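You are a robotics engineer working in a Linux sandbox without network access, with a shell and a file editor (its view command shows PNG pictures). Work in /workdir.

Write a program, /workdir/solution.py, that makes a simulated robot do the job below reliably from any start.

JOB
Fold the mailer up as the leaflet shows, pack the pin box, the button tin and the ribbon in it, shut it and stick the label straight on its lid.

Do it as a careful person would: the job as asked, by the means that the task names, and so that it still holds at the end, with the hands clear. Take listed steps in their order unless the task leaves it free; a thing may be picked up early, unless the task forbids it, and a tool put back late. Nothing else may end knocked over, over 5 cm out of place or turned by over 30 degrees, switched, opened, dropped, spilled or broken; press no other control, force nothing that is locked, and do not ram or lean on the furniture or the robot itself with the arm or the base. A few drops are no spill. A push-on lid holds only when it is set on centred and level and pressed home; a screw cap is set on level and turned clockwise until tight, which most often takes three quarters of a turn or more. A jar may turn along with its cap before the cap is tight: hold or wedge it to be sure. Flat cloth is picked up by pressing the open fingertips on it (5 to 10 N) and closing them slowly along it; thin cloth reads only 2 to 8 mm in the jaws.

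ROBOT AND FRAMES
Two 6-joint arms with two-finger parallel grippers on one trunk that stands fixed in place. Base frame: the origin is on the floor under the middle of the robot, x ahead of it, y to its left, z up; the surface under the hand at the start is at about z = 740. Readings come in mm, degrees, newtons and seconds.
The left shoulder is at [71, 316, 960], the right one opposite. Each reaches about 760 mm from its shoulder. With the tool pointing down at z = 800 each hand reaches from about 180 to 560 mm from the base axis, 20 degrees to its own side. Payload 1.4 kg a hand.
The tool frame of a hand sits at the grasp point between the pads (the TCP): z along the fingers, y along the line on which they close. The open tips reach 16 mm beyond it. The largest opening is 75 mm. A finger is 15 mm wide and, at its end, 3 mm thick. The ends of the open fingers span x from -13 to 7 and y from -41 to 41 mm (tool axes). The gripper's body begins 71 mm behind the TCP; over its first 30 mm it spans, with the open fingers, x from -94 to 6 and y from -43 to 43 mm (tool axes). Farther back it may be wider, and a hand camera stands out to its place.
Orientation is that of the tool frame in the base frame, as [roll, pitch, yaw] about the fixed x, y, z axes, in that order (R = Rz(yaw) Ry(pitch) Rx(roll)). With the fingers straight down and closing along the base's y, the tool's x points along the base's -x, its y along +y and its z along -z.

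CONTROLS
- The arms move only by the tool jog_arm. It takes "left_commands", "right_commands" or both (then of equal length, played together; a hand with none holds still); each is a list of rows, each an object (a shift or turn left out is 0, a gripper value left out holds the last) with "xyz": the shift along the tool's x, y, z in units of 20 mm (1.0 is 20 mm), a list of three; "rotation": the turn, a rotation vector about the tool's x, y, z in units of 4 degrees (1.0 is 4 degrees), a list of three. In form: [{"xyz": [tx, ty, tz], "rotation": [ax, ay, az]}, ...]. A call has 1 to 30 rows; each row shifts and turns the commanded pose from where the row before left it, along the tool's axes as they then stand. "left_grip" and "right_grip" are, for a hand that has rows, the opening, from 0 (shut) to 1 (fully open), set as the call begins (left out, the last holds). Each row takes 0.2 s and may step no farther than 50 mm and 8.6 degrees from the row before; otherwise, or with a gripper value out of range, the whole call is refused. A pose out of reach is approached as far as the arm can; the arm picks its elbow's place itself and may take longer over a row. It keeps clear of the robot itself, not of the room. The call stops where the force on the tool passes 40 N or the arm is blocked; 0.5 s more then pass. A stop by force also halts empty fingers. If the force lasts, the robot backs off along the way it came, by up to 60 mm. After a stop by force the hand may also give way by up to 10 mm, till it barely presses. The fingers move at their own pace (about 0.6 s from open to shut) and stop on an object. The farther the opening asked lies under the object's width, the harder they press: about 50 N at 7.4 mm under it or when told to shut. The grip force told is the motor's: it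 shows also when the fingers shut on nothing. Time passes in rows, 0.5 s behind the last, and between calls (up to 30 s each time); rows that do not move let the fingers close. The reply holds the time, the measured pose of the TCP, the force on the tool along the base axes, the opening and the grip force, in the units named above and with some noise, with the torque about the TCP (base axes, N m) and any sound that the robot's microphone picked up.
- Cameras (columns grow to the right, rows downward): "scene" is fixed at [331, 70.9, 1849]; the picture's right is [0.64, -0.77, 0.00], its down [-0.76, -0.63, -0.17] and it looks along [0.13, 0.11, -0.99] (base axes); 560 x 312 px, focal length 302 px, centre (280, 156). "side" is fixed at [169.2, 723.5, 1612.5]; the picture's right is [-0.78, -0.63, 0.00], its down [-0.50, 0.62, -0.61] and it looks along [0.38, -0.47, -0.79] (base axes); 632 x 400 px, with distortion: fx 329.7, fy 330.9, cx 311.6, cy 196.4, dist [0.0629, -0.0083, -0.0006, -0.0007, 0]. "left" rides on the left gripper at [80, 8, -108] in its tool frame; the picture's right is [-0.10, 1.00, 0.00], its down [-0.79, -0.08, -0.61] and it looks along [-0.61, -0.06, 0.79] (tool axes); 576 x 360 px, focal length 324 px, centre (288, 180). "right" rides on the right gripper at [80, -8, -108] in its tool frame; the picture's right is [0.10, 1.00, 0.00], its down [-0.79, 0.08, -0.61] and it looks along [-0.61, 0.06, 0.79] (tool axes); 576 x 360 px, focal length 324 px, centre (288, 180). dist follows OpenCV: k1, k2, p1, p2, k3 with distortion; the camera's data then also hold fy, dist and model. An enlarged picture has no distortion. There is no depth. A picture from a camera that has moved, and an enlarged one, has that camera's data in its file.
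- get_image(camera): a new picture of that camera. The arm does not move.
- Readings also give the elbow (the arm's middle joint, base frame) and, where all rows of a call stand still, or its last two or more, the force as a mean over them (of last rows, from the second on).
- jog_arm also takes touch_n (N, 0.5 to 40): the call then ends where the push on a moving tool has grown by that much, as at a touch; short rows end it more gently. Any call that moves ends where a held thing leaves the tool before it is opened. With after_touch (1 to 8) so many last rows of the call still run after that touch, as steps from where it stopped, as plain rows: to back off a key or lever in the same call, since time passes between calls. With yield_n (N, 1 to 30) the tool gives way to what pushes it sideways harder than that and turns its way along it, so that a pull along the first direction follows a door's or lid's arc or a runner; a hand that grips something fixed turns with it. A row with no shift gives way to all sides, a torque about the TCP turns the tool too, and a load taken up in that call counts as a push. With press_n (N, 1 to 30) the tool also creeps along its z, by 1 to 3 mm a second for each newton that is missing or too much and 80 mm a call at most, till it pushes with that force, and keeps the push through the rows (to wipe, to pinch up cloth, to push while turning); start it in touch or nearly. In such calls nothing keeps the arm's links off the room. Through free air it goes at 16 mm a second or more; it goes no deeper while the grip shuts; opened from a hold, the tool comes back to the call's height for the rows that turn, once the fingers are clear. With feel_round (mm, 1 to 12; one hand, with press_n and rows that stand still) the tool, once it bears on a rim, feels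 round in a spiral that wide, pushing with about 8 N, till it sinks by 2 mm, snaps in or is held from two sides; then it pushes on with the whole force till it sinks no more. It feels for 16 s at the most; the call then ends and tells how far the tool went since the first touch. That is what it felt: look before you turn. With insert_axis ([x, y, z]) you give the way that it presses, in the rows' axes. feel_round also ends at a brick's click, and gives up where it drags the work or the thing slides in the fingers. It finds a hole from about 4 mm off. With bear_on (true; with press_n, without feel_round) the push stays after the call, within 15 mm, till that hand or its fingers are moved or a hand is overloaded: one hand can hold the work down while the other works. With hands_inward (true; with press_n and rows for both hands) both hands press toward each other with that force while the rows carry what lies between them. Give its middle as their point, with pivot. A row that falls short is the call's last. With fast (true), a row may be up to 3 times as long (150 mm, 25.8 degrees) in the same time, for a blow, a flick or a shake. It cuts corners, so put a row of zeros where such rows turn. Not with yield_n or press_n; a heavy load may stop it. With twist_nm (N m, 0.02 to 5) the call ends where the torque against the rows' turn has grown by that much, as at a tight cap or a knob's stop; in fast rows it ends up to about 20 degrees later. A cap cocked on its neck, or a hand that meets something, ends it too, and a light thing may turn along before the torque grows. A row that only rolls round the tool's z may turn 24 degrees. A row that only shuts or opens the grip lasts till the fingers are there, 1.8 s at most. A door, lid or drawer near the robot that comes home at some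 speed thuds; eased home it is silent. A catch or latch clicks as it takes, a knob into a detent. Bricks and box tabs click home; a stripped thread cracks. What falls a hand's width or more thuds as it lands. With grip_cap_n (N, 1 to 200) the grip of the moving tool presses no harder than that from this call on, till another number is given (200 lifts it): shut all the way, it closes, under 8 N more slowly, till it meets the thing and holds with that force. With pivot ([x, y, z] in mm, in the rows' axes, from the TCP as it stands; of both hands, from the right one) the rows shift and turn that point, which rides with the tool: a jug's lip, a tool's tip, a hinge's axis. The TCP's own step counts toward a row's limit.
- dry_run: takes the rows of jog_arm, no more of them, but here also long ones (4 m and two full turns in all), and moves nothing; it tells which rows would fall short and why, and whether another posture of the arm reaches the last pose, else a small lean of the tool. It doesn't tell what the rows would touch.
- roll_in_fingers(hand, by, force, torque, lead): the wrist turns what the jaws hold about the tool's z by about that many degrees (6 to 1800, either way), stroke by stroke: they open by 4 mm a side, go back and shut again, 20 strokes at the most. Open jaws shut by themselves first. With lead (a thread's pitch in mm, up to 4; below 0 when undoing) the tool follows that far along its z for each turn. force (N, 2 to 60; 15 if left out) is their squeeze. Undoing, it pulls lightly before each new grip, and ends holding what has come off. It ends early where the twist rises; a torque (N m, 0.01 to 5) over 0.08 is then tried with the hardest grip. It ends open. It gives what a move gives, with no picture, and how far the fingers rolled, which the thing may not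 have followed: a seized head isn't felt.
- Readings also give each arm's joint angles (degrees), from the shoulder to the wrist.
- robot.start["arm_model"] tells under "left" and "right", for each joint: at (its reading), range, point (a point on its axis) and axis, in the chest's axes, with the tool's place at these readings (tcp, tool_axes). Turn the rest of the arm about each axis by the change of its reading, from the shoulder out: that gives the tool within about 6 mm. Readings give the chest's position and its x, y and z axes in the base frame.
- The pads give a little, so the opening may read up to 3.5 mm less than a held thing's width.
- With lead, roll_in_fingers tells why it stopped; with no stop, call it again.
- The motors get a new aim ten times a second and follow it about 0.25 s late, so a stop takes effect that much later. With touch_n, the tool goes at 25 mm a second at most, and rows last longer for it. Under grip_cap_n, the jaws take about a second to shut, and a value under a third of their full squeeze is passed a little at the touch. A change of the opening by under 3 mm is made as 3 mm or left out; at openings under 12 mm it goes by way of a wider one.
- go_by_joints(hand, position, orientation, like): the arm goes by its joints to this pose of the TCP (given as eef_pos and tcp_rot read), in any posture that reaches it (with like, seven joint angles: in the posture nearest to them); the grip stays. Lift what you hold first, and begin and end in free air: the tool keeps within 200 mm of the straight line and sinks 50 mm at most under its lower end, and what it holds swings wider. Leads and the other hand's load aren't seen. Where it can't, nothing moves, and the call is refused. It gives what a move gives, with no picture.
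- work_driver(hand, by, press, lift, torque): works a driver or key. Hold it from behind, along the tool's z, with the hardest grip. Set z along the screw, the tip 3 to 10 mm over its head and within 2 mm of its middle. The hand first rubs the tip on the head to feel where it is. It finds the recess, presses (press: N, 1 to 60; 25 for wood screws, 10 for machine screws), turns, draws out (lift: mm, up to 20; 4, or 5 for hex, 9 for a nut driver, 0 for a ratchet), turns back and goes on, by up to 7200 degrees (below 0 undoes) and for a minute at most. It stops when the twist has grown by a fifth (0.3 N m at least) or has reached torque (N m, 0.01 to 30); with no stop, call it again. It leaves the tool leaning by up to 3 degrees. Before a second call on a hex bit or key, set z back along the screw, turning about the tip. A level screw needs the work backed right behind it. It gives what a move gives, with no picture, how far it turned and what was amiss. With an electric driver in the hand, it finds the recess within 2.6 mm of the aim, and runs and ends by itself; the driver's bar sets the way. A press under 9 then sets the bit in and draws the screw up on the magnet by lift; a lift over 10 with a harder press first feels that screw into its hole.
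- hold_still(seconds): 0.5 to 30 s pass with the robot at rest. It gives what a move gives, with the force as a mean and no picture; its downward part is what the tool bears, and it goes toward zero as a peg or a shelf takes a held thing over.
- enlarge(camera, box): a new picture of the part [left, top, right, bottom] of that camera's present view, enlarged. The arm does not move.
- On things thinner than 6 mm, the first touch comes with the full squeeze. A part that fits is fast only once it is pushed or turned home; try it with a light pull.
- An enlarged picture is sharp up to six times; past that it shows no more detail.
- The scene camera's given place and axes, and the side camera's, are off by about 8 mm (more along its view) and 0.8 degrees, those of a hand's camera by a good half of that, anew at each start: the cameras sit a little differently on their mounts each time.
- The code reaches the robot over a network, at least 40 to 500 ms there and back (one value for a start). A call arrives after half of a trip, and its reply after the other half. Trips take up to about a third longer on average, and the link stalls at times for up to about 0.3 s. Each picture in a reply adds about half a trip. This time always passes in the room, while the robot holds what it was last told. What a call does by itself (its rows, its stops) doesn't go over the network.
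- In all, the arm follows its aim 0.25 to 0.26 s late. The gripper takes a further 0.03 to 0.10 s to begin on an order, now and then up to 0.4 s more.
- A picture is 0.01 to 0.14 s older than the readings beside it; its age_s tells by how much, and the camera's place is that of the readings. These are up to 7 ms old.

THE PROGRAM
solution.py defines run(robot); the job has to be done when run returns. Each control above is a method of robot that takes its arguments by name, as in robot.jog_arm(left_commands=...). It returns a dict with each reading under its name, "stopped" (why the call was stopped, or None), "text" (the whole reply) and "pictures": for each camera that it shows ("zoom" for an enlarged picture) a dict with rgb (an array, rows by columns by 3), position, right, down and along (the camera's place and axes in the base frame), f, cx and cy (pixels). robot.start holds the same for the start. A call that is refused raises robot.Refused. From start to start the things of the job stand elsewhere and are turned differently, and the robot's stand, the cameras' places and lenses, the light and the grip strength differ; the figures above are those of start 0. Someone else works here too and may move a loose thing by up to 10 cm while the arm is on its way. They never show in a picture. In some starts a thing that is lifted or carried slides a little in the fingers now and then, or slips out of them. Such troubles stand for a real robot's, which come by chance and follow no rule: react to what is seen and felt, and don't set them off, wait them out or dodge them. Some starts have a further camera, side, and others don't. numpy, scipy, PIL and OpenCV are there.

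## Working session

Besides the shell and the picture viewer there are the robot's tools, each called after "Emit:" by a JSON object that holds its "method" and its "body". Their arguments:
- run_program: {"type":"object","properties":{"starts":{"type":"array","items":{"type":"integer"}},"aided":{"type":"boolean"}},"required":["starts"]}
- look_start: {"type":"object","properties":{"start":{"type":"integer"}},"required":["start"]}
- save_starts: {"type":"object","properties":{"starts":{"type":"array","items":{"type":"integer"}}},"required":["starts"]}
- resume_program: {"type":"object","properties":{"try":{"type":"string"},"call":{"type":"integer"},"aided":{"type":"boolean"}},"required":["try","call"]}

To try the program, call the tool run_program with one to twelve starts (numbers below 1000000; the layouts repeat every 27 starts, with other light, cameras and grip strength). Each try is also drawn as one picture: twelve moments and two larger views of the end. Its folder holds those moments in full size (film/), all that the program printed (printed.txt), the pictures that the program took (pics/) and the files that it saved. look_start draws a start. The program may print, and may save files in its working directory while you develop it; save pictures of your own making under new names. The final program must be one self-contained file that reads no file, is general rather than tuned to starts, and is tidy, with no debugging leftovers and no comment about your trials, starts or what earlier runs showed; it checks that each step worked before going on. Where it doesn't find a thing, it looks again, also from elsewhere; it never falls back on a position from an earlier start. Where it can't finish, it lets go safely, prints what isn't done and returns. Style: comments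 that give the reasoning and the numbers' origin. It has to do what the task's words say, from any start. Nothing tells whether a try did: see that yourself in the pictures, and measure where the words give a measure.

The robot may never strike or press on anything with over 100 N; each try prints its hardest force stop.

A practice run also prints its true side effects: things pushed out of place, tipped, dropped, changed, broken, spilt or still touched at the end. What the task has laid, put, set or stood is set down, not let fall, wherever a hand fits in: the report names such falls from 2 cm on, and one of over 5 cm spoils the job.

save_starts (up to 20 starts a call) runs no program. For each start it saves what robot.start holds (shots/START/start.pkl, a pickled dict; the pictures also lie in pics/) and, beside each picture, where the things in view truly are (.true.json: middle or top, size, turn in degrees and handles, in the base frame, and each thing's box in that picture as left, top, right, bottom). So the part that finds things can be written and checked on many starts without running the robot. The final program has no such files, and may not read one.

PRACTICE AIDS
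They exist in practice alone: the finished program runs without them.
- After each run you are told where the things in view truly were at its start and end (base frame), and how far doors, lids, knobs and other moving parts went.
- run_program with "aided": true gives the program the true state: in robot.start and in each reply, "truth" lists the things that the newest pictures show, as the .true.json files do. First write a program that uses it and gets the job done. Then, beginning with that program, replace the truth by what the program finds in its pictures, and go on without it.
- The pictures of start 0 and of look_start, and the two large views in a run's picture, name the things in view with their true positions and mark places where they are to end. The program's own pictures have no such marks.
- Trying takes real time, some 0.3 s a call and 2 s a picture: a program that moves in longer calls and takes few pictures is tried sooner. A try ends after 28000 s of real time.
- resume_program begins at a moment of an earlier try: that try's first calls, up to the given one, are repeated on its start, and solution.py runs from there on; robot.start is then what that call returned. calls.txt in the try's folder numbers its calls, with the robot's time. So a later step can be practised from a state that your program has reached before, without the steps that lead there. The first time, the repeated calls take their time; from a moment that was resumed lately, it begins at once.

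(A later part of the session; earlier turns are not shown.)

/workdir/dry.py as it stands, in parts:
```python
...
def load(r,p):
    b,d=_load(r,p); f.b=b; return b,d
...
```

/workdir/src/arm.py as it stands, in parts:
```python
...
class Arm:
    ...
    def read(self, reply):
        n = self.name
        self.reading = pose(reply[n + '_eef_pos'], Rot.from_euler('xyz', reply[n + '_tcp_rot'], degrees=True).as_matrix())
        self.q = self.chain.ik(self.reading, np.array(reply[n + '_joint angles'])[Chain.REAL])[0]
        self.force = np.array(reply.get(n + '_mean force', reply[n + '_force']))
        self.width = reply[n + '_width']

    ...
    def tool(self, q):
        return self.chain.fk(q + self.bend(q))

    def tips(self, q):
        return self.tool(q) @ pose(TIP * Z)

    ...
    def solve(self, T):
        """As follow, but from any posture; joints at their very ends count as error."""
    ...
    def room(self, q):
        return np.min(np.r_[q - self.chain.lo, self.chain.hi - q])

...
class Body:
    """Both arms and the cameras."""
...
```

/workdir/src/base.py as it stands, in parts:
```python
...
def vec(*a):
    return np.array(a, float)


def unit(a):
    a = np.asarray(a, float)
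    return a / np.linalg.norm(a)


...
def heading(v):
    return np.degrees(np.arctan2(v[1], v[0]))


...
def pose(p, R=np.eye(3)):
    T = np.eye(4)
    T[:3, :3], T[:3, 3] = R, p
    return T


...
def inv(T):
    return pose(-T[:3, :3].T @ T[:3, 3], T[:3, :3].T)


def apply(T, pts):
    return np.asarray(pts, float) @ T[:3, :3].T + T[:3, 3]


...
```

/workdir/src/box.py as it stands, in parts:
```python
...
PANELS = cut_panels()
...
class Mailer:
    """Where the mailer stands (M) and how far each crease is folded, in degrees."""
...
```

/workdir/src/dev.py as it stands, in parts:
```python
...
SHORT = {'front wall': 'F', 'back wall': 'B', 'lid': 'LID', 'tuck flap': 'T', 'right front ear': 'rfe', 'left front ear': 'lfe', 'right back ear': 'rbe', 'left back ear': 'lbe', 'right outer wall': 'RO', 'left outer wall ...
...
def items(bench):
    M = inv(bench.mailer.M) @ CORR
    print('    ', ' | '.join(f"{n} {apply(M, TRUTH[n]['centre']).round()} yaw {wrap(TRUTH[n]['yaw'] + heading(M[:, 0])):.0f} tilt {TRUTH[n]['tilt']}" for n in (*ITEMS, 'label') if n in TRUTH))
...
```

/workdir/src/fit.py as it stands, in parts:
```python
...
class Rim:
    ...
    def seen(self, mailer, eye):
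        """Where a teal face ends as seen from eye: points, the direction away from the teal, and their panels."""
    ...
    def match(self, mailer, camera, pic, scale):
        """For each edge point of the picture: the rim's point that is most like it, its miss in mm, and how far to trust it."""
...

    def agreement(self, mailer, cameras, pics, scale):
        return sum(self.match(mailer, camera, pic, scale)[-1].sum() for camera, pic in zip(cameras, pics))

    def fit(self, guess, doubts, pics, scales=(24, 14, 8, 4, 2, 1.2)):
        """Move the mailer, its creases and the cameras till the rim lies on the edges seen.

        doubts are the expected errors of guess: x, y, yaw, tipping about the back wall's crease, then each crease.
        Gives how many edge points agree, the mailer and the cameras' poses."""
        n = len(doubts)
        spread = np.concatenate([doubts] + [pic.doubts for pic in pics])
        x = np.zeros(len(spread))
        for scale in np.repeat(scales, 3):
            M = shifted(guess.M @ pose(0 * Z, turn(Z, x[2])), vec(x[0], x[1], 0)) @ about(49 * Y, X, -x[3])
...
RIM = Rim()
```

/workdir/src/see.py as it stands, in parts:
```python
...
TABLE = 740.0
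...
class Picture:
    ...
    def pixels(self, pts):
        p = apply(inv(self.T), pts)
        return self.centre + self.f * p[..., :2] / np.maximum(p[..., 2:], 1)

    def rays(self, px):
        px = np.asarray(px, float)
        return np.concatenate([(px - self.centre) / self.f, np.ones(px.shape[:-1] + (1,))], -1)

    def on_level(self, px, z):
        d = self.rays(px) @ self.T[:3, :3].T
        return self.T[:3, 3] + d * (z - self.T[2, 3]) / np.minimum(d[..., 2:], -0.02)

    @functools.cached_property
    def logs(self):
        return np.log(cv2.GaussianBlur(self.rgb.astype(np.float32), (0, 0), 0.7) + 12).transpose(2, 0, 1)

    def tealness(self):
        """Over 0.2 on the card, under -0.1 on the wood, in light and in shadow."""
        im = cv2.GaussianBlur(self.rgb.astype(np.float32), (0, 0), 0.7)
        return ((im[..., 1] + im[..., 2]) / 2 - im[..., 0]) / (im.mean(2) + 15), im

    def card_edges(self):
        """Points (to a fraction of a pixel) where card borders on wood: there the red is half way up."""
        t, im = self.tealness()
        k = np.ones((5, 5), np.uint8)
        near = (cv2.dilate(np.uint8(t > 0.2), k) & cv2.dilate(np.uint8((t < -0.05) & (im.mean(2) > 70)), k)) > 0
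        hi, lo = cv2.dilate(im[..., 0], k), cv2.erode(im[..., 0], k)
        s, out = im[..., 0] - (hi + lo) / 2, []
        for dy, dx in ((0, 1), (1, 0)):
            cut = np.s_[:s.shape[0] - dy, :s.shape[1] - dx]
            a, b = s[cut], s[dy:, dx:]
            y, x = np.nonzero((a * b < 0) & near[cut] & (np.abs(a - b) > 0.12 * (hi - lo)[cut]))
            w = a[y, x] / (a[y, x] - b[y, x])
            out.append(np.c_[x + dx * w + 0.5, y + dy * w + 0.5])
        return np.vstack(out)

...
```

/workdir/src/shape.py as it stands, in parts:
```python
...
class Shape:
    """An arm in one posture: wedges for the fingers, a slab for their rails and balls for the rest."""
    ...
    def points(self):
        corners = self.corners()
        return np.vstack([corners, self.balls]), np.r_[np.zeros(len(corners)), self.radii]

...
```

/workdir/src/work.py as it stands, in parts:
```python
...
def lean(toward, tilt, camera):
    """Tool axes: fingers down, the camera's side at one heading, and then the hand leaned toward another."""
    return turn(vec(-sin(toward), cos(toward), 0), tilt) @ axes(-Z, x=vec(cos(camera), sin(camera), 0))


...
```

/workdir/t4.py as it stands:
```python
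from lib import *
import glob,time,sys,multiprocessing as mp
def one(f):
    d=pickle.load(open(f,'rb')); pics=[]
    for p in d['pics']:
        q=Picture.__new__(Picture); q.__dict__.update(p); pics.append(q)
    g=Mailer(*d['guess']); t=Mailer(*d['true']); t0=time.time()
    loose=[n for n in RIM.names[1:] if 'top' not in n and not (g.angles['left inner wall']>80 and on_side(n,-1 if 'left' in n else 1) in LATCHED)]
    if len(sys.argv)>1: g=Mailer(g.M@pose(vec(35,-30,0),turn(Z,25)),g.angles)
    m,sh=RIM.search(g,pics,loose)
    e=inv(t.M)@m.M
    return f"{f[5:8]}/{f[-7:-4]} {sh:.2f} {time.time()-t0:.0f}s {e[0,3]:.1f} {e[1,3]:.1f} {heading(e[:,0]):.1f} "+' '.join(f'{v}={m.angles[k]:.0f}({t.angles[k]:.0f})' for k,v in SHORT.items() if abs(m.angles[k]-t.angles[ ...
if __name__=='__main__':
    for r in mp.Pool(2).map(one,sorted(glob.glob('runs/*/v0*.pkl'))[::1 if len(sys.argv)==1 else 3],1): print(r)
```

```bash
cd /workdir && cat src/pack.py src/lid.py src/label.py; cat dry.py lib.py b.sh
```

```text
# ---------------------------------------------------------------------------------------------- packing

# Side by side (u), with room for a fingertip between them and for the lid's wings at the ends.
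SLOTS = {'pin box': 55, 'button tin': -52, 'ribbon': 4}
GENTLE = 9              # N; several times what these things weigh, and far from denting them


def clasp(foot, toward, tilt, width, roll=0):
    """The jaws around a thing whose foot is at this place, their tips 2 mm above what it stands on."""
    point = (2 + 6 * sin(abs(tilt))) * Z + (2 - 6 * sin(tilt)) * way(toward)
    R = turn(way(toward), roll)
    return Key(foot + R @ point + width / 2 * sin(abs(roll)) * Z, R @ lean(toward, tilt, toward), width)


def picks(bench, name, arms, tilts, turns):
    T, size = inv(bench.mailer.M) @ bench.things[name].T, ITEMS[name]

    def make(turned, tilt):
        key = clasp(T[:3, 3], heading(T[:, 0]) + turned, tilt, size[turned % 180 == 0])
        opened = key.moved(0, width=min(75, key.width + 24))
        return [opened.moved(45 * Z), opened, key, key.moved(45 * Z)]

    return variants(arms, make, [name, 'board'], side=1, turned=dict.fromkeys(range(0, 360, 15) if size[0] == size[1] else turns, 0), tilt=tilts)


def put_keys(key, out):
    return [key.moved(out), key.moved(0.6 * out), key.moved(0.12 * out), key] + [key.moved(t * out, width=key.width + 6) for t in (0, 0.5, 1)]


def puts_in_mailer(name, arms):
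    """Only a hand that leans over the front wall fits in. Near a side wall it leans away from that too, as the fingers
    thicken upward; the thing then lands on its edge and settles by 5 mm."""
    def make(v, tilt, roll):
        key = clasp(vec(SLOTS[name], v, CARD), -90 - roll / 3, tilt, ITEMS[name][1], roll)
        return put_keys(key, 90 * unit(Z - 2 * key.R[:, 2]))

    return variants(arms, make, [name], side=1, v=around(2, 5, 1, 1, 0.3), tilt=around(37, 4, 1, 1, 0.3), roll=around(SLOTS[name] / 4, 3, 1, 1))


def puts_on_table(bench, name, pick):
    """To a free place between the thing and the mailer, and turned so that it can be taken as packing needs it."""
    M = bench.mailer.M
    start = apply(inv(M), bench.things[name].T[:3, 3]) * vec(1, 1, 0)
    taken = np.vstack([thing.points for other, thing in bench.things.items() if other != name] + [bench.mailer.points(PANELS)])
    spots = [t * start + (1 - t) * vec(np.sign(start[0]) * u, 0, 0) for t in (0.1, 0.3, 0.5) for u in (150, 200, 250)]
    spots = {tuple(spot): 0 for spot in spots if np.linalg.norm((taken - apply(M, spot))[:, :2], axis=1).min() > 55}

    def make(spot, toward):
        return put_keys(clasp(vec(*spot), toward, pick.how['tilt'], pick.keys[2].width), 40 * Z)

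    return variants([pick.arm], make, [name], side=1, spot=spots, toward=around(-90, 20, 4, 4) if pick.how['turned'] % 180 == 0 else {-140: 0, -40: 0, -160: 1, -20: 1})


def plan_packing(bench, name):
    """A pick and a put, and whether that is in the mailer."""
    found = []
    for arm in bench.body.arms:
        for first, pick in bench.ranked(picks(bench, name, [arm], around(37, 5, 2, 3, 1.5), (0, 180))):
            found += [(first + second, pick, put, True) for second, put in bench.ranked(puts_in_mailer(name, [arm]))]
    if not found or min(plan[0] for plan in found) > 16:
        for first, pick in bench.ranked(picks(bench, name, bench.body.arms, around(18, 6, 6, 6, 0.3), (0, 90, 180, 270))):
            found += [(12 + first + second, pick, put, False) for second, put in bench.ranked(puts_on_table(bench, name, pick))]
    if not found:
        raise Trouble(f'no hand has room to pack the {name}')
    return min(found, key=lambda plan: plan[0])[1:]


def pack(bench, name):
    pick, put, inside = plan_packing(bench, name)
    note(name, pick, put)
    above, around_it, shut, lifted = pick.keys
    bench.begin(pick); bench.body.settle(pick.arm); peek(bench, f'above', pick, cams=(pick.arm.name,))
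    bench.poise(pick, around_it); peek(bench, f'around {around_it.point}', pick, cams=(pick.arm.name,))
    bench.go(pick, *[shut] * 7, squeeze=75, grip_cap_n=GENTLE)
    bench.go(pick, lifted, squeeze=75); peek(bench, 'lifted', pick, cams=(pick.arm.name,))
    held = inv(shut.placed(bench.mailer.M, 1)[0]) @ bench.things.pop(name).T
    bench.bring(put, 1)
    keys = put.keys
    for key in keys[1:3]:
        bench.go(put, key, squeeze=75)
        bench.body.settle(put.arm)
    bench.go(put, *[keys[3].moved(-2 * Z, push=-1.5 * Z)] * 2, mm=4, squeeze=75); peek(bench, f'down {keys[3].point}', put, cams=('side', put.arm.name))
    bench.go(put, *[keys[4].moved(-2 * Z, push=-1.5 * Z)] * 3, *keys[5:])
    T = keys[3].placed(bench.mailer.M, 1)[0] @ held
    bench.things[name] = Thing(shifted(on_table(*T[:2, 3], heading(T[:, 0])), inside * CARD * Z), ITEMS[name], 3)
    return inside


# ---------------------------------------------------------------------------------------------- shutting

def lid_frame(lid, flap=0):
    """The tuck flap's frame; with the flap straight, that is the lid's too."""
    return functools.reduce(np.dot, [about(PANELS[name].hinge, PANELS[name].axis, deg) for name, deg in (('back wall', 90), ('lid', lid), ('tuck flap', flap))])


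def by_flap(u, v, lid, flap, slant, camera=1):
    """The jaws hold the flap from its free edge, slanting to their own side, their tips at u, v of the flat blank."""
    F = lid_frame(lid, flap)
    return Key(apply(F, (u, v, CARD / 2)), F[:3, :3] @ axes(-way(90 - slant), camera * way(-slant)), CARD, angles={'lid': lid, 'tuck flap': flap})


def by_lid(bench, arm):
    """The jaws reach over the flap down to the lid and press the mailer down by it."""
    rest = bench.mailer.angles['lid']

    def make(u, slant):
        shut = by_flap(u, 195, rest, 0, slant)
        opened = shut.moved(0, width=36)
        return [opened.back(85), opened, shut, by_flap(u, 195, 0, 0, slant).moved(0, push=-7 * Z)]

    return variants([arm], make, ['lid', 'tuck flap'], u=around(55, 10, 2, 1), slant=around(25, 10, 2, 1))


def fold_wing(bench, arm, goal=156):
    """Shut fingers sweep a wing in. It has to stay within a few degrees of square, or it lands on the side wall or
    on the contents; its crease has no stop, so the last degrees are made in small steps."""
    name = 'right lid wing'
    crease = Crease(bench.mailer, name, arm.side, 157, depth=10)

    def make(first, last, tilt, roll):
        def at(deg, radius, share=0):
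            toward = np.interp(deg, [0, goal], [first, last])
            key = crease.key(deg, radius, lean(toward, tilt, toward + roll))
            return key.moved(0, push=share * key.push)
        behind = at(crease.rest, 40).moved(-16 * crease.outward(crease.rest + 90))
        sweep = [at(deg, 41, 0.45) for deg in np.linspace(crease.rest, goal - 8, 8)]
        home = [at(deg, radius).moved(0, angles={name: max(deg, 92)}) for deg, radius in ((125, 40), (95, 41), (65, 46))]
        return [behind.back(45), behind] + sweep + home + [home[-1].back(45)]

    stroke = bench.choose(variants([arm], make, [name], first=around(0, 10, 1, 1), last=around(-25, 10, 2, 1),
                                   tilt=around(60, 8, 2, 1), roll=around(0, 30, 3, 0)), 'fold the ' + name)
    keys = stroke.keys
    bench.begin(stroke)
    bench.poise(stroke, keys[1])
    bench.go(stroke, *keys[2:10], mm=10)
    key = keys[9]
    for _ in range(9):
        bench.follow_holder()
        short = goal - crease.polar(bench.fingertip(stroke), key.R)[0]; peek(bench, f'est {goal - short:.0f}', stroke)
        if short < 2:
            break
        key = key.moved(0, push=key.push + np.clip(short / 12, 0.25, 0.8) * crease.outward(goal + 80))
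        bench.go(stroke, key, key)
    bench.body.wait(6)
    bench.go(stroke, *keys[10:], mm=10)
    bench.mailer = bench.mailer.folded({name: 92}, arm.side)


def fold_flap(bench):
    """The jaws turn the flap forward. The hand can go no lower than level, so the lid is bent back meanwhile."""
    def make(u, slant, most):
        turned = [by_flap(u, 226, -0.28 * deg, deg, slant).moved(0, push=vec(0, 1, -2) * deg / 55) for deg in np.linspace(rest, most, 7)]
        home = by_flap(u, 226, 0, stays(most), slant)
        opened = [key.moved(0, width=30, push=0 * Z) for key in (by_flap(u, 226, bench.mailer.angles['lid'], rest, slant), home)]
        return [opened[0].back(55), opened[0]] + turned + [home, opened[1], opened[1].back(50)]

    rest = bench.mailer.angles['tuck flap']
    stroke, holder = bench.choose_pair(variants(bench.body.arms, make, ['tuck flap'], u=around(10, 15, 0, 2), slant=around(8, 12, 0, 3), most=around(116, 8, 2, 0, 2)),
                                       lambda stroke: on_side_wall(bench.body.other(stroke.arm)), 'fold the tuck flap')
    keys = stroke.keys
    hold(bench, holder)
    bench.begin(stroke)
    bench.poise(stroke, keys[1])
    bench.go(stroke, *[keys[2]] * 3, squeeze=CARD)
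    bench.go(stroke, *keys[2:9], squeeze=CARD)
    bench.body.wait(7); peek(bench, f'{keys[8].point}', stroke)
    bench.go(stroke, keys[9], squeeze=CARD)
    bench.go(stroke, keys[10], *keys[10:]); peek(bench, 'free', stroke)
    let_go(bench, holder)
    bench.mailer = bench.mailer.folded(keys[-1].angles)


def on_side_wall(arm):
    """Shut fingers press on the top of a side wall, leaning away from the lid's wing."""
    def make(v, toward, tilt):
        down = Key((92, v, 64 + 3 * sin(tilt)), lean(toward, tilt, toward - 90), 0).moved(-3 * cos(tilt) * X)
        return [down.back(45).moved(10 * Z), down.moved(6 * Z), down, down.moved(0, push=-18 * Z, angles={'lid': 60})]

    return variants([arm], make, list(LATCHED) + ['right lid wing', 'lid'], v=around(-20, 12, 1, 1), toward=around(0, 12, 2, 0), tilt=around(45, 8, 1, 1))


def astride(lid, flap, u, pitch, out=35):
    """One fingertip lies on the lid, 22 mm from the flap's crease, and the other that far out on the flap."""
    A, B = lid_frame(lid), lid_frame(lid, flap)
    a, b = apply(A, (u, 183, 0)), apply(B, (u, 205 + out, 0))
    roll = turn(X, max(-8, heading((a - b)[1:])))
    R = roll @ lean(0, pitch, 0)
    push = np.clip(lid / 20, 0, 2) * A[:3, 2] + max(0, flap - 70) / 20 * B[:3, 2]
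    return Key(b + 6 * sin(pitch) * roll[:, 2], R, np.linalg.norm(a - b), finger_toward(R, -roll[:, 1]), push, {'lid': lid, 'tuck flap': flap})


def on_lid(lid, u, pitch, force):
    """The jaws are level, and the rear fingertip presses on the lid."""
    F, R = lid_frame(lid), lean(0, pitch, 0)
    return Key(apply(F, (u, 183, 0)) + 6 * sin(pitch) * Z, R, 40, finger_toward(R, Y), force * F[:3, 2], {'lid': lid, 'tuck flap': 180 - lid})


def tuck_in(bench):
    """One finger brings the lid down while the other bends the flap in. The flap clears the front wall only when it is
    bent to 107 degrees, and reaches that wall with the lid at 57."""
    lid, flap = bench.mailer.angles['lid'], bench.mailer.angles['tuck flap']

    def make(**how):
        above = astride(lid, flap, out=28, **how).moved(8 * Z, push=0 * Z, width=62)
        keys = [above.moved(vec(0, -25, 50)), above, astride(8, 82, out=32, **how).moved(0, width=62)]
        keys += [astride(*step, **how) for step in ((20, 88), (32, 90), (44, 92), (45, 102), (46, 112), (47, 122), (55, 122), (63, 122))]
        keys += [on_lid(deg, force=force, **how) for deg, force in ((70, 3), (80, 4), (90, 5), (90, 14))]
        return keys + [keys[-1].moved(z * Z, push=0 * Z) for z in (0, 45)]

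    stroke, holder = bench.choose_pair(variants(bench.body.arms, make, ['tuck flap', 'front wall', 'lid'], u=around(0, 20, 0, 2), pitch=around(30, 8, 2, 2)),
                                       lambda stroke: on_side_wall(bench.body.other(stroke.arm)), 'shut the lid')
    keys = stroke.keys
    hold(bench, holder); peek(bench, 'holder', holder)
    bench.begin(stroke)
    bench.poise(stroke, keys[1])
    bench.go(stroke, keys[2], mm=8); peek(bench, f'{keys[2].point}', stroke, keys[2].finger)
    for part in [[key] for key in keys[11:]] if bench.insist(stroke, *keys[3:11], grip_cap_n=10) else [[keys[0]]]:
        bench.go(stroke, *part, mm=8); key = part[-1]; peek(bench, f'{key.point} {key.push}', stroke, key.finger)
    bench.mailer = bench.mailer.folded({'lid': 90, 'tuck flap': 90})
    let_go(bench, holder)


# ---------------------------------------------------------------------------------------------- the label

LID_TOP = 62.0          # height of the shut lid
BITE = 13               # how far the jaws reach over the label's free end, of the 20 mm that overhang the feeder


def by_label(F, y, z, dip, camera, width=0):
    """The fingers point along the label (its frame is F), dipping by dip; the arm does not reach it with level ones."""
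    return Key(apply(F, (0, y, z)), F[:3, :3] @ turn(X, -dip) @ axes(Y, camera * X), width)


def take_label(bench, T):
    F = inv(bench.mailer.M) @ T

    def make(dip, camera):
        opened = by_label(F, BITE - 40, 0, dip, camera, 30)
        return [opened.back(45), opened] + [by_label(F, BITE - 40 + y, z, dip, camera) for y, z in ((0, 0), (5, 25), (14, 50), (0, 90))]

    stroke = bench.choose(variants([bench.body.right], make, ['feeder'], side=1, dip=around(30, 5, 0, 6), camera={1: 0, -1: 0.5}), 'take the label')
    keys = stroke.keys
    bench.begin(stroke)
    bench.poise(stroke, keys[1]); lpeek(bench, stroke, 'open')
    bench.go(stroke, *[keys[2]] * 4); lpeek(bench, stroke, 'shut')
    for key in keys[3:]:
        bench.go(stroke, key, mm=4); lpeek(bench, stroke, 'up')
    return stroke


def on_label(arms, places, width, **ranges):
    """The fingertips press on the label at each of these places (v), lifting in between."""
    def make(toward, tilt, roll):
        R = lean(toward, tilt, toward + roll)
        downs = [Key((0, v, LID_TOP + 6 * sin(tilt)), R, width) for v in places]
        keys = [key for down in downs for key in (down.moved(7 * Z), down, down.moved(0, push=-12 * Z), down, down.moved(7 * Z))]
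        return [keys[0].back(45)] + keys + [keys[-1].back(45)]

    return variants(arms, make, ['lid'], **ranges)


def stick_label(bench, arm, camera):
    def make(dip):
        F = pose(LID_TOP * Z)
        free = 80 - BITE
        touch = vec(38 - free * cos(dip + 4), free * sin(dip + 4))
        down = by_label(F, BITE - 41, 6, dip, camera)
        return [by_label(F, *(touch + (0, z)), dip, camera) for z in (40, 8, 0)] + [by_label(F, BITE - 38, 19, dip, camera), down,
                down.moved(3 * Z, width=10), down.moved(vec(0, -45, 8), width=10), down.moved(vec(0, -50, 45), width=10)]

    stroke, helper = bench.choose_pair(variants([arm], make, ['lid', 'front wall', 'tuck flap'], side=1, dip=around(35, 5, 1, 4)),
                                       lambda stroke: on_label([bench.body.other(arm)], (25, 2), 0, toward=around(35, 15, 2, 1), tilt=around(38, 8, 1, 1), roll=around(-40, 20, 1, 1)), 'stick the label on')
    keys = stroke.keys
    bench.bring(stroke, 40)
    bench.poise(stroke, keys[1]); lpeek(bench, stroke, 'over')
    bench.go(stroke, *keys[2:5], mm=3); lpeek(bench, stroke, 'down')
    other = helper.keys
    bench.travel(helper.arm, other[0].placed(bench.mailer.M, helper.side)[0], 0)
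    bench.poise(helper, other[1])
    bench.go(helper, *other[2:9], mm=4); lpeek(bench, helper, 'pressed')
    bench.go(stroke, *[keys[5]] * 3)
    for t in (0.25, 0.5, 1):
        bench.go(stroke, keys[5].moved(t * (keys[6].point - keys[5].point)), mm=3); lpeek(bench, stroke, 'back')
    bench.go(stroke, keys[7])
    bench.go(helper, *other[9:], mm=8); lpeek(bench, helper, 'free')
    stroke = bench.choose(on_label(bench.body.arms, (34, 22, 10, -2, -14, -25, -33), 30, toward={-90: 0}, tilt=around(10, 8, 1, 2), roll={0: 0}), 'press the label down')
    bench.begin(stroke)
    bench.poise(stroke, stroke.keys[1])
    bench.go(stroke, *stroke.keys[2:], mm=8); lpeek(bench, stroke, 'done')
import sys,io,contextlib,os
src=open('/workdir/solution.py').read(); exec(compile(src,'solution.py','exec'))
import pickle
os.makedirs('/tmp/dry',exist_ok=True); os.chdir('/tmp/dry')
class Fake:
    Refused=Exception
    def __init__(s): s.start=None; s.b=None; s.T={}
    def rep(s):
        r={'stopped':None,'text':'','time':0}
        for a in s.b.arms:
            T=a.chain.fk(a.aim_q);a.wanted=a.aim_q;n=a.name
            r.update({n+'_eef_pos':T[:3,3],n+'_tcp_rot':Rot.from_matrix(T[:3,:3]).as_euler('xyz',degrees=True),n+'_joint angles':np.insert(a.aim_q,2,0),n+'_force':np.zeros(3),n+'_moment':np.zeros(3),n+'_width':a.grip*75})
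        return r
    def jog_arm(s,**k): return s.rep()
    def hold_still(s,**k): return s.rep()
    def enlarge(s,**k): return {}
    def get_image(s,**k): return {'time':0,'truth':[{'name':'mailer back wall','now':88}]}
f=Fake(); _load=load
_row=Arm.row; worst={}
def row(a,q,*x):
    S=Shape(a,q[:6],a.grip*75); o=f.b.other(a); p,r=S.points()
    for k,v in (('trunk',S.from_trunk()),('arm',S.from_arm(Shape(o,o.aim_q,o.grip*75))),('table',(p[:,2]-r)[np.linalg.norm(p-S.T[:3,3],axis=1)>55].min()-TABLE)):
        if v<4: worst[k]=min(worst.get(k,99),round(v))
    return _row(a,q,*x)
Arm.row=row
def load(r,p):
    b,d=_load(r,p); f.b=b; return b,d
import collections
def snap(*a,**k):
    if worst: print('TIGHT before',a[2],worst,file=sys.stderr); worst.clear()
    return collections.defaultdict(lambda:{'now':0})
import time; t0=time.time()
def keep(*a,**k): pass
def place_scene(b): pass
def look(b): b.survey()
def zoom(*a): pass
Bench.survey=lambda s,*a,**k: s.rest(*s.body.arms)
if 1: run(f)
else:
    with contextlib.redirect_stdout(io.StringIO()): run(f)
print('dry ok',round(time.time()-t0,1),'s')
import re
_s=open('/workdir/solution.py').read()
exec(compile(_s,'solution.py','exec'))
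cd /workdir; cat src/base.py src/arm.py src/shape.py src/see.py src/box.py src/fit.py src/find.py src/plan.py src/cal.py src/work.py src/fold.py src/pack.py src/lid.py src/label.py src/dev.py exp.py > solution.py; python3 -m py_compile solution.py
```

```bash
cd /workdir && python3 - <<'E'
import re
s=open('src/see.py').read()
s=s.replace('''    def card_edges(self):''','''    @functools.cached_property
    def evidence(self):
        """1 on teal card, -1 on bare wood, 0 on whatever may hide either."""
        t, im = self.tealness()
        return np.float32(t > 0.2) - ((t < -0.15) & (im.mean(2) > 50))

    def card_edges(self):''')
open('src/see.py','w').write(s)
s=open('src/fit.py').read()
s=s.replace('''    def agreement(self, mailer, cameras, pics, scale):
        return sum(self.match(mailer, camera, pic, scale)[-1].sum() for camera, pic in zip(cameras, pics))
''','''    def agreement(self, mailer, cameras, pics, scale):
        """How many edge points agree, less one for each 25 pixels of card left out or of wood covered."""
        total = 0
        for camera, pic in zip(cameras, pics):
            covered = np.zeros(pic.evidence.shape, np.uint8)
            for name, F in mailer.frames.items():
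                c = apply(inv(camera) @ F, PANELS[name].shape)
                cv2.fillPoly(covered, [np.int32(pic.centre + pic.f * c[:, :2] / np.maximum(c[:, 2:], 20))], 1)
            wrong = (pic.evidence > 0).sum() - pic.evidence[covered > 0].sum()
            total += self.match(mailer, camera, pic, scale)[-1].sum() - wrong / 25
        return total
''')
open('src/fit.py','w').write(s)
E
sh b.sh; export OMP_NUM_THREADS=1; time python3 t4.py
```

```text
056/190 0.48 3s -0.1 -0.3 -0.1 lbe=30(28)
056/211 0.46 2s -0.3 -0.2 0.2 rfe=25(22)
056/232 0.45 2s 0.1 0.5 -0.0 rfe=25(22)
056/253 0.41 3s 0.2 -0.3 -0.2 lbe=-13(26)
056/275 0.45 3s 0.4 0.4 -0.3 F=19(15) lbe=-13(26)
056/295 0.44 3s 0.5 -0.3 -0.4 F=77(73) B=77(81)
061/317 0.44 2s 0.9 -0.1 -0.1 F=74(71) B=76(79) lbe=-16(-14)
061/339 0.45 3s -0.6 -0.0 -0.3 T=3(-0)
064/385 0.46 2s 0.1 0.1 -0.3 F=73(70)
064/432 0.61 2s 0.9 0.6 0.1 lbe=83(90)
064/487 0.56 3s 0.4 0.8 -0.4 RT=80(83)
064/527 0.58 1s -1.0 -0.7 -0.5 RT=78(83) LT=80(83) LI=100(97)
065/638 0.25 2s -0.2 0.3 -0.5 T=10(-0)
066/672 0.26 2s 0.5 1.7 -0.1 T=10(-0) lw=10(0)
066/706 0.27 1s -0.0 1.2 0.1 T=10(-0) RO=90(87) lw=105(102)
066/729 0.39 2s 0.3 0.3 -0.0 LID=-6(-1)
067/674 0.25 1s 0.7 0.4 -0.6 T=10(-0)
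067/705 0.24 1s -0.8 0.9 -0.1 lw=93(89)
067/729 0.38 1s 0.7 0.6 -0.5 
067/785 0.23 2s 5.6 -2.9 -0.6 B=89(93) LID=93(53) T=86(29) rw=81(92)
068/733 0.36 1s 0.3 0.2 0.1 
068/791 0.32 2s -1.7 0.5 -0.1 F=88(85) B=95(91) LID=-9(-2) T=71(67) lw=91(72)
069/770 0.27 2s -2.3 -0.0 -0.1 F=88(85) B=95(91) LID=-9(-2) T=71(68) lw=90(72)
070/792 0.11 2s 23.7 15.1 -0.5 B=95(91) LID=103(18) T=57(83) RO=92(89) lw=51(89)
071/799 0.51 2s 0.1 0.2 0.3 
072/822 0.38 2s -1.7 0.1 0.3 B=94(91) LID=33(91) T=95(88)
077/357 0.47 3s -0.6 -0.2 -0.3 F=74(71)
real	0m27.446s
user	0m52.929s
sys	0m0.257s
```

```bash
cd /workdir && cat > t5.py <<'E'
from lib import *
import glob,sys
rows=[]
for a in sys.argv[1:]:
    r,n=a.split('/'); f=glob.glob(f'runs/{r}*/v{int(n):04d}.pkl')[0]
    d=pickle.load(open(f,'rb')); pics=[]
    for p in d['pics']:
        q=Picture.__new__(Picture); q.__dict__.update(p); pics.append(q)
    g=Mailer(*d['guess']); t=Mailer(*d['true'])
    print(a,{SHORT[k]:round(v) for k,v in g.angles.items() if abs(v)>1})
    ims=[]
    for p in pics:
        im=p.rgb[...,::-1].copy()
        P,_,_=RIM.seen(Mailer(*d['found']) if 'found' in d else t,p.T[:3,3])
        for x in p.pixels(P): cv2.circle(im,tuple(np.int32(x).tolist()),1,(0,0,255),-1)
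        ims.append(cv2.resize(im,(576,360)))
    rows.append(np.hstack(ims))
cv2.imwrite('m1.png',np.vstack(rows))
E
python3 t5.py 072/822 068/791 065/638
```

```text
072/822 {'F': 85, 'B': 91, 'LID': 90, 'T': 90, 'rfe': 90, 'rbe': 89, 'rw': 93, 'RO': 89, 'RT': 77, 'RI': 97, 'lfe': 87, 'lbe': 85, 'lw': 91, 'LO': 91, 'LT': 80, 'LI': 100}
068/791 {'F': 85, 'B': 91, 'LID': 90, 'T': 90, 'rfe': 90, 'rbe': 89, 'rw': 93, 'RO': 89, 'RT': 77, 'RI': 97, 'lfe': 87, 'lbe': 85, 'lw': 91, 'LO': 91, 'LT': 80, 'LI': 100}
065/638 {'F': 89, 'B': 90, 'LID': -2, 'rfe': 89, 'rbe': 89, 'rw': -1, 'RO': 89, 'RT': 79, 'RI': 99, 'lfe': 89, 'lbe': 86, 'LO': 89, 'LT': 80, 'LI': 100}
```

View /workdir/m1.png

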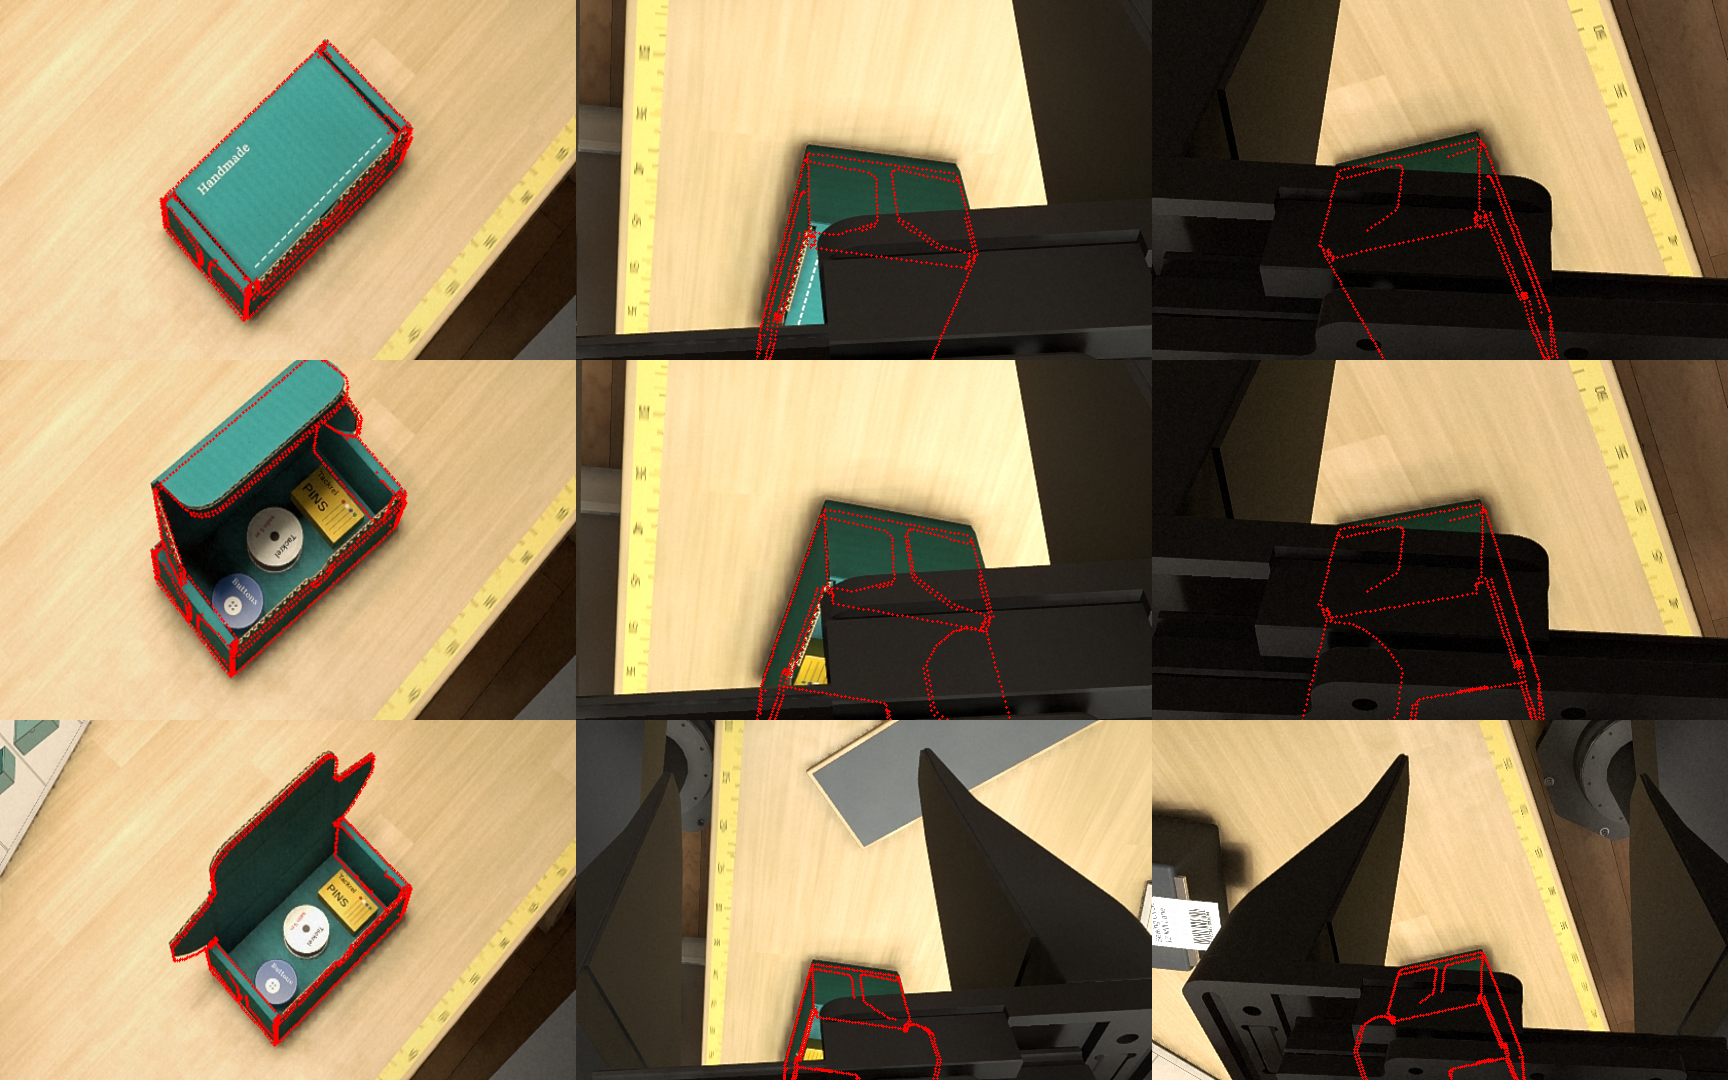

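```bash
cd /workdir && python3 t5.py 056/253 064/432 && python3 -c "
import cv2;im=cv2.imread('m1.png');cv2.imwrite('m1.png',cv2.resize(im,None,fx=.7,fy=.7,interpolation=cv2.INTER_AREA))"
```

```text
056/253 {'B': 94, 'rfe': 22, 'rbe': 10, 'RI': 24, 'lbe': 26, 'LI': 19}
064/432 {'F': 73, 'B': 83, 'rfe': 85, 'rbe': 81, 'RI': 21, 'lfe': 85, 'lbe': 85, 'LO': 50, 'LT': 1, 'LI': 19}
```

View /workdir/m1.png

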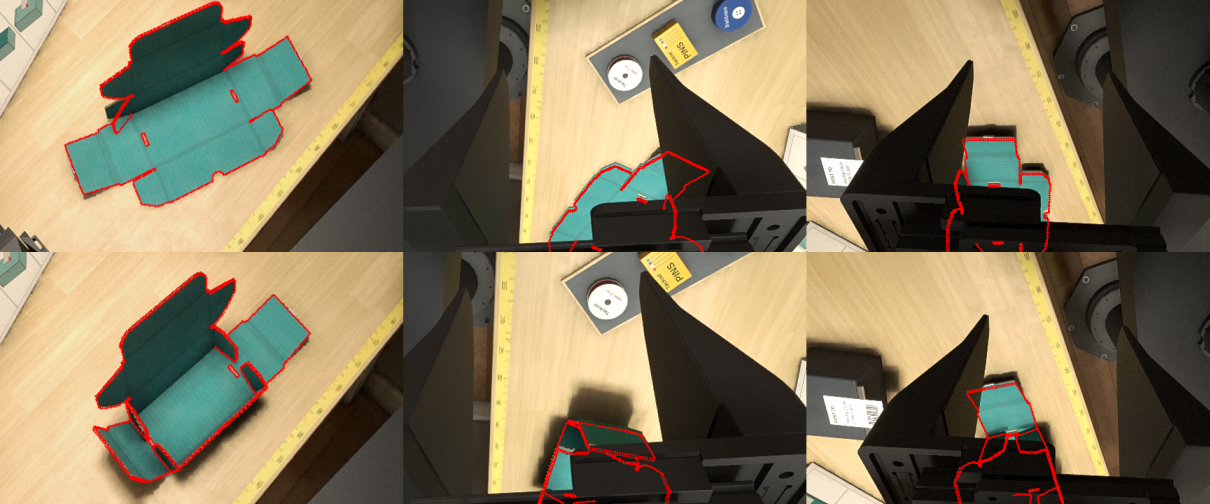

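```bash
cd /workdir; cat ex.py; cat > t.py <<'E'
from lib import *
import pickle
st=pickle.load(open('shots/2/start.pkl','rb'))
class R: start=st
body=Body(R)
for arm in body.arms:
  for mx,my in ((300,0),(420,0),(420,150),(420,-150),(300,230),(480,-120)):
    c=vec(mx+30,my,TABLE+50)
    eye=vec(230,my/2-arm.side*500,1080)
    toward=heading(eye-c); tilt=np.degrees(np.arccos(unit(eye-c)[2]))-22
    Rm=lean(toward,tilt,toward+4*arm.side)
    T=pose(eye-Rm@vec(80,0,-124),Rm)
    q,left=arm.solve(T)
    pic=Picture(st['pictures'][arm.name]); pic.T=arm.tool(q)@arm.mount
    S=Shape(arm,q,75);p,r=S.points()
    print(arm.name,mx,my,T[:3,3].round(),round(tilt),q.round(),round(left,1),round(arm.room(q)),pic.pixels(c).round(),'ymax',(abs(p[:,1])+r).max().round(),'zmin',(p[:,2]-r).min().round())
print(arm.chain.lo,arm.chain.hi)
E
python3 t.py
```

```text
from lib import *
class NoRobot:
    start=pickle.load(open('/workdir/shots/2/start.pkl','rb'))
def mk(x=360,y=0,yaw=-90,**ang):
    inv_={v:k for k,v in SHORT.items()}
    return Bench(Body(NoRobot),Mailer(on_table(x,y,yaw),{inv_[k]:v for k,v in ang.items()}),{})
def explore(bench,arm,make,touch=(),beside=(),n=250,side=None,top=3,**ranges):
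    rng=np.random.default_rng(1); lo,hi=np.array(list(ranges.values()),float).T; res=[]
    def ev(x,least):
        s=Stroke(arm,side or arm.side,make,dict(zip(ranges,x)),0,touch); v=bench.examine(s,least)
        if v>=least and beside:
            s.why['arm']=min(a.from_arm(b)-8 for a in s.shapes for b in beside); v=min(v,s.why['arm'])
        return (v if v>=least else v-100),x,s
    res=sorted([ev(rng.uniform(lo,hi),-25) for _ in range(n)],key=lambda r:-r[0])[:top]; out=[]
    for r in res:
        for k in range(n//3):
            c=ev(np.clip(r[1]+rng.normal(size=len(lo))*(hi-lo)*.07,lo,hi),r[0])
            if c[0]>r[0]: r=c
        print(round(r[0]),{k:round(v) for k,v in r[2].how.items()},{k:round(v) for k,v in r[2].why.items() if v<r[0]+6}); out.append(r)
    return max(out,key=lambda r:r[0])[2]
class Stop(Exception): pass
def perkey(b,s):
    row=[]
    for k in s.keys:
        t=Stroke(s.arm,s.side,lambda:[k],{},0,s.touch); v=b.examine(t,-200); w=min(t.why,key=t.why.get); row.append(f'{v:4.0f}{w[:3]}')
    print(s.arm.name,{k:round(float(v)) for k,v in s.how.items()},' '.join(row))
def spy(b,fn,*a,want={},count=2):
    def cp(strokes,*r,**k):
        for s in strokes:
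            if want and all(s.how[k]==v for k,v in want.items()): perkey(b,s)
        for sc,s in b.ranked(strokes,count=count): print(round(sc,1),end=' '); perkey(b,s)
        raise Stop
    b.choose=b.choose_pair=cp
    try: fn(b,*a)
    except Stop: pass
left 300 0 [ 252.  362. 1032.] 38 [ -31.  -15.  109.   88.   56. -111.] 51.0 0 [266. 129.] ymax 505.0 zmin 918.0
left 420 0 [ 282.  369. 1036.] 40 [ -34.  -10.  103.   88.   52. -103.] 29.1 0 [281. 106.] ymax 515.0 zmin 918.0
left 420 150 [ 289.  450. 1028.] 37 [ -45.   -0.   95.   88.   56. -111.] 35.2 0 [277. 113.] ymax 587.0 zmin 918.0
left 420 -150 [ 276.  290. 1043.] 43 [-20. -17. 106.  88.  48. -91.] 11.1 0 [297.  92.] ymax 448.0 zmin 918.0
left 300 230 [ 258.  485. 1017.] 32 [ -46.    1.   96.   88.   67. -118.] 58.3 0 [261. 135.] ymax 609.0 zmin 918.0
left 480 -120 [ 289.  310. 1044.] 43 [-25. -14. 103.  88.  47. -91.] 6.7 0 [300.  90.] ymax 466.0 zmin 918.0
right 300 0 [ 252. -362. 1032.] 38 [ -31.  -15.  109.   88.   56. -111.] 51.0 0 [309. 128.] ymax 505.0 zmin 918.0
right 420 0 [ 282. -369. 1036.] 40 [ -34.  -10.  103.   88.   52. -103.] 29.0 0 [295. 106.] ymax 515.0 zmin 918.0
right 420 150 [ 276. -290. 1043.] 43 [-20. -17. 106.  88.  48. -91.] 11.0 0 [279.  92.] ymax 448.0 zmin 918.0
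right 420 -150 [ 289. -450. 1028.] 37 [ -45.   -0.   95.   88.   56. -111.] 35.2 0 [299. 113.] ymax 588.0 zmin 918.0
right 300 230 [ 247. -243. 1044.] 43 [ -8. -22. 109.  88.  48. -90.] 15.0 0 [282.  94.] ymax 404.0 zmin 918.0
right 480 -120 [ 300. -439. 1034.] 39 [ -44.   -0.   94.   88.   52. -105.] 26.5 0 [293. 104.] ymax 576.0 zmin 918.0
[-148.  -88.    2.  -88.    2. -118.] [173. 118. 175.  88. 178. 118.]
```

```bash
cd /workdir && cat > t.py <<'E'
from lib import *
import pickle,time
st=pickle.load(open('shots/2/start.pkl','rb'))
class R: start=st
body=Body(R)
for arm in body.arms[:1]:
 for ex,ey,ez in ((230,480,1040),(300,480,1040),(170,470,1060)):
  for mx,my in ((300,0),(420,0),(420,150),(420,-150),(300,230)):
    c=vec(mx+30,my,TABLE+50); t0=time.time()
    eye=vec(ex,my/2-arm.side*ey,ez)
    def misses(q):
        camera = arm.tool(q) @ arm.mount
        return np.r_[camera[:3,3] - eye, 2000 * (unit(apply(inv(camera), c)) - unit((0, -0.27, 1)))]
    q=least_squares(misses, vec(-35,0,95,75,55,-80), bounds=(arm.chain.lo+6, arm.chain.hi-6),max_nfev=20).x
    T=arm.tips(q)
    pic=Picture(st['pictures'][arm.name]); pic.T=arm.tool(q)@arm.mount
    S=Shape(arm,q,75);p,r=S.points()
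    print(arm.name,mx,my,T[:3,3].round(),pic.T[:3,3].round(),q.round(),pic.pixels(c).round(),'ymax',(abs(p[:,1])+r).max().round(),'ymin',(abs(p[:,1])-r).min().round(),'zmin',(p[:,2]-r).min().round(),round(time.time()-t0,2))
E
python3 t.py
```

```text
left 300 0 [261. 298. 979.] [ 238.  436. 1025.] [ -25.  -21.  122.   82.   49. -112.] [287.  93.] ymax 463.0 ymin 226.0 zmin 918.0 0.02
left 420 0 [283. 345. 999.] [ 231.  477. 1039.] [ -36.  -17.  116.   82.   46. -112.] [288.  93.] ymax 503.0 ymin 223.0 zmin 918.0 0.02
left 420 150 [297. 411. 986.] [ 234.  536. 1034.] [ -44.   -5.  107.   82.   51. -112.] [288.  93.] ymax 562.0 ymin 258.0 zmin 918.0 0.01
left 420 -150 [ 286.  273. 1008.] [ 230.  405. 1040.] [-19. -12. 110.  82.  45. -77.] [288.  93.] ymax 432.0 ymin 236.0 zmin 918.0 0.01
left 300 230 [271. 402. 953.] [ 230.  527. 1018.] [ -39.   -4.  111.   82.   60. -112.] [287.  94.] ymax 554.0 ymin 260.0 zmin 918.0 0.01
left 300 0 [301. 297. 979.] [ 294.  437. 1026.] [ -20.   -9.  112.   82.   50. -112.] [287.  93.] ymax 464.0 ymin 252.0 zmin 918.0 0.01
left 420 0 [336. 343. 998.] [ 300.  480. 1040.] [ -28.   -3.  104.   81.   48. -108.] [288.  93.] ymax 507.0 ymin 260.0 zmin 918.0 0.01
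left 420 150 [343. 409. 984.] [ 299.  539. 1036.] [ -36.    5.   97.   82.   52. -112.] [288.  93.] ymax 566.0 ymin 270.0 zmin 918.0 0.01
left 420 -150 [ 337.  266. 1006.] [ 300.  405. 1040.] [-13.  -4. 103.  77.  46. -83.] [288.  93.] ymax 432.0 ymin 229.0 zmin 918.0 0.01
left 300 230 [302. 392. 950.] [ 281.  521. 1019.] [ -32.    2.  106.   82.   62. -112.] [287.  94.] ymax 547.0 ymin 268.0 zmin 918.0 0.01
left 300 0 [227. 281. 990.] [ 193.  414. 1042.] [ -23.  -38.  128.   82.   51. -105.] [287.  94.] ymax 441.0 ymin 203.0 zmin 918.0 0.02
left 420 0 [ 246.  322. 1007.] [ 185.  448. 1053.] [ -38.  -36.  125.   82.   46. -112.] [288.  93.] ymax 475.0 ymin 175.0 zmin 918.0 0.02
left 420 150 [261. 397. 996.] [ 187.  514. 1047.] [ -48.  -18.  115.   82.   50. -112.] [287.  93.] ymax 539.0 ymin 213.0 zmin 918.0 0.01
left 420 -150 [ 230.  265. 1024.] [ 170.  395. 1060.] [-20. -38. 121.  82.  47. -84.] [288.  93.] ymax 421.0 ymin 208.0 zmin 918.0 0.02
left 300 230 [243. 398. 963.] [ 188.  517. 1031.] [ -44.  -14.  117.   82.   59. -112.] [287.  94.] ymax 543.0 ymin 228.0 zmin 918.0 0.01
```

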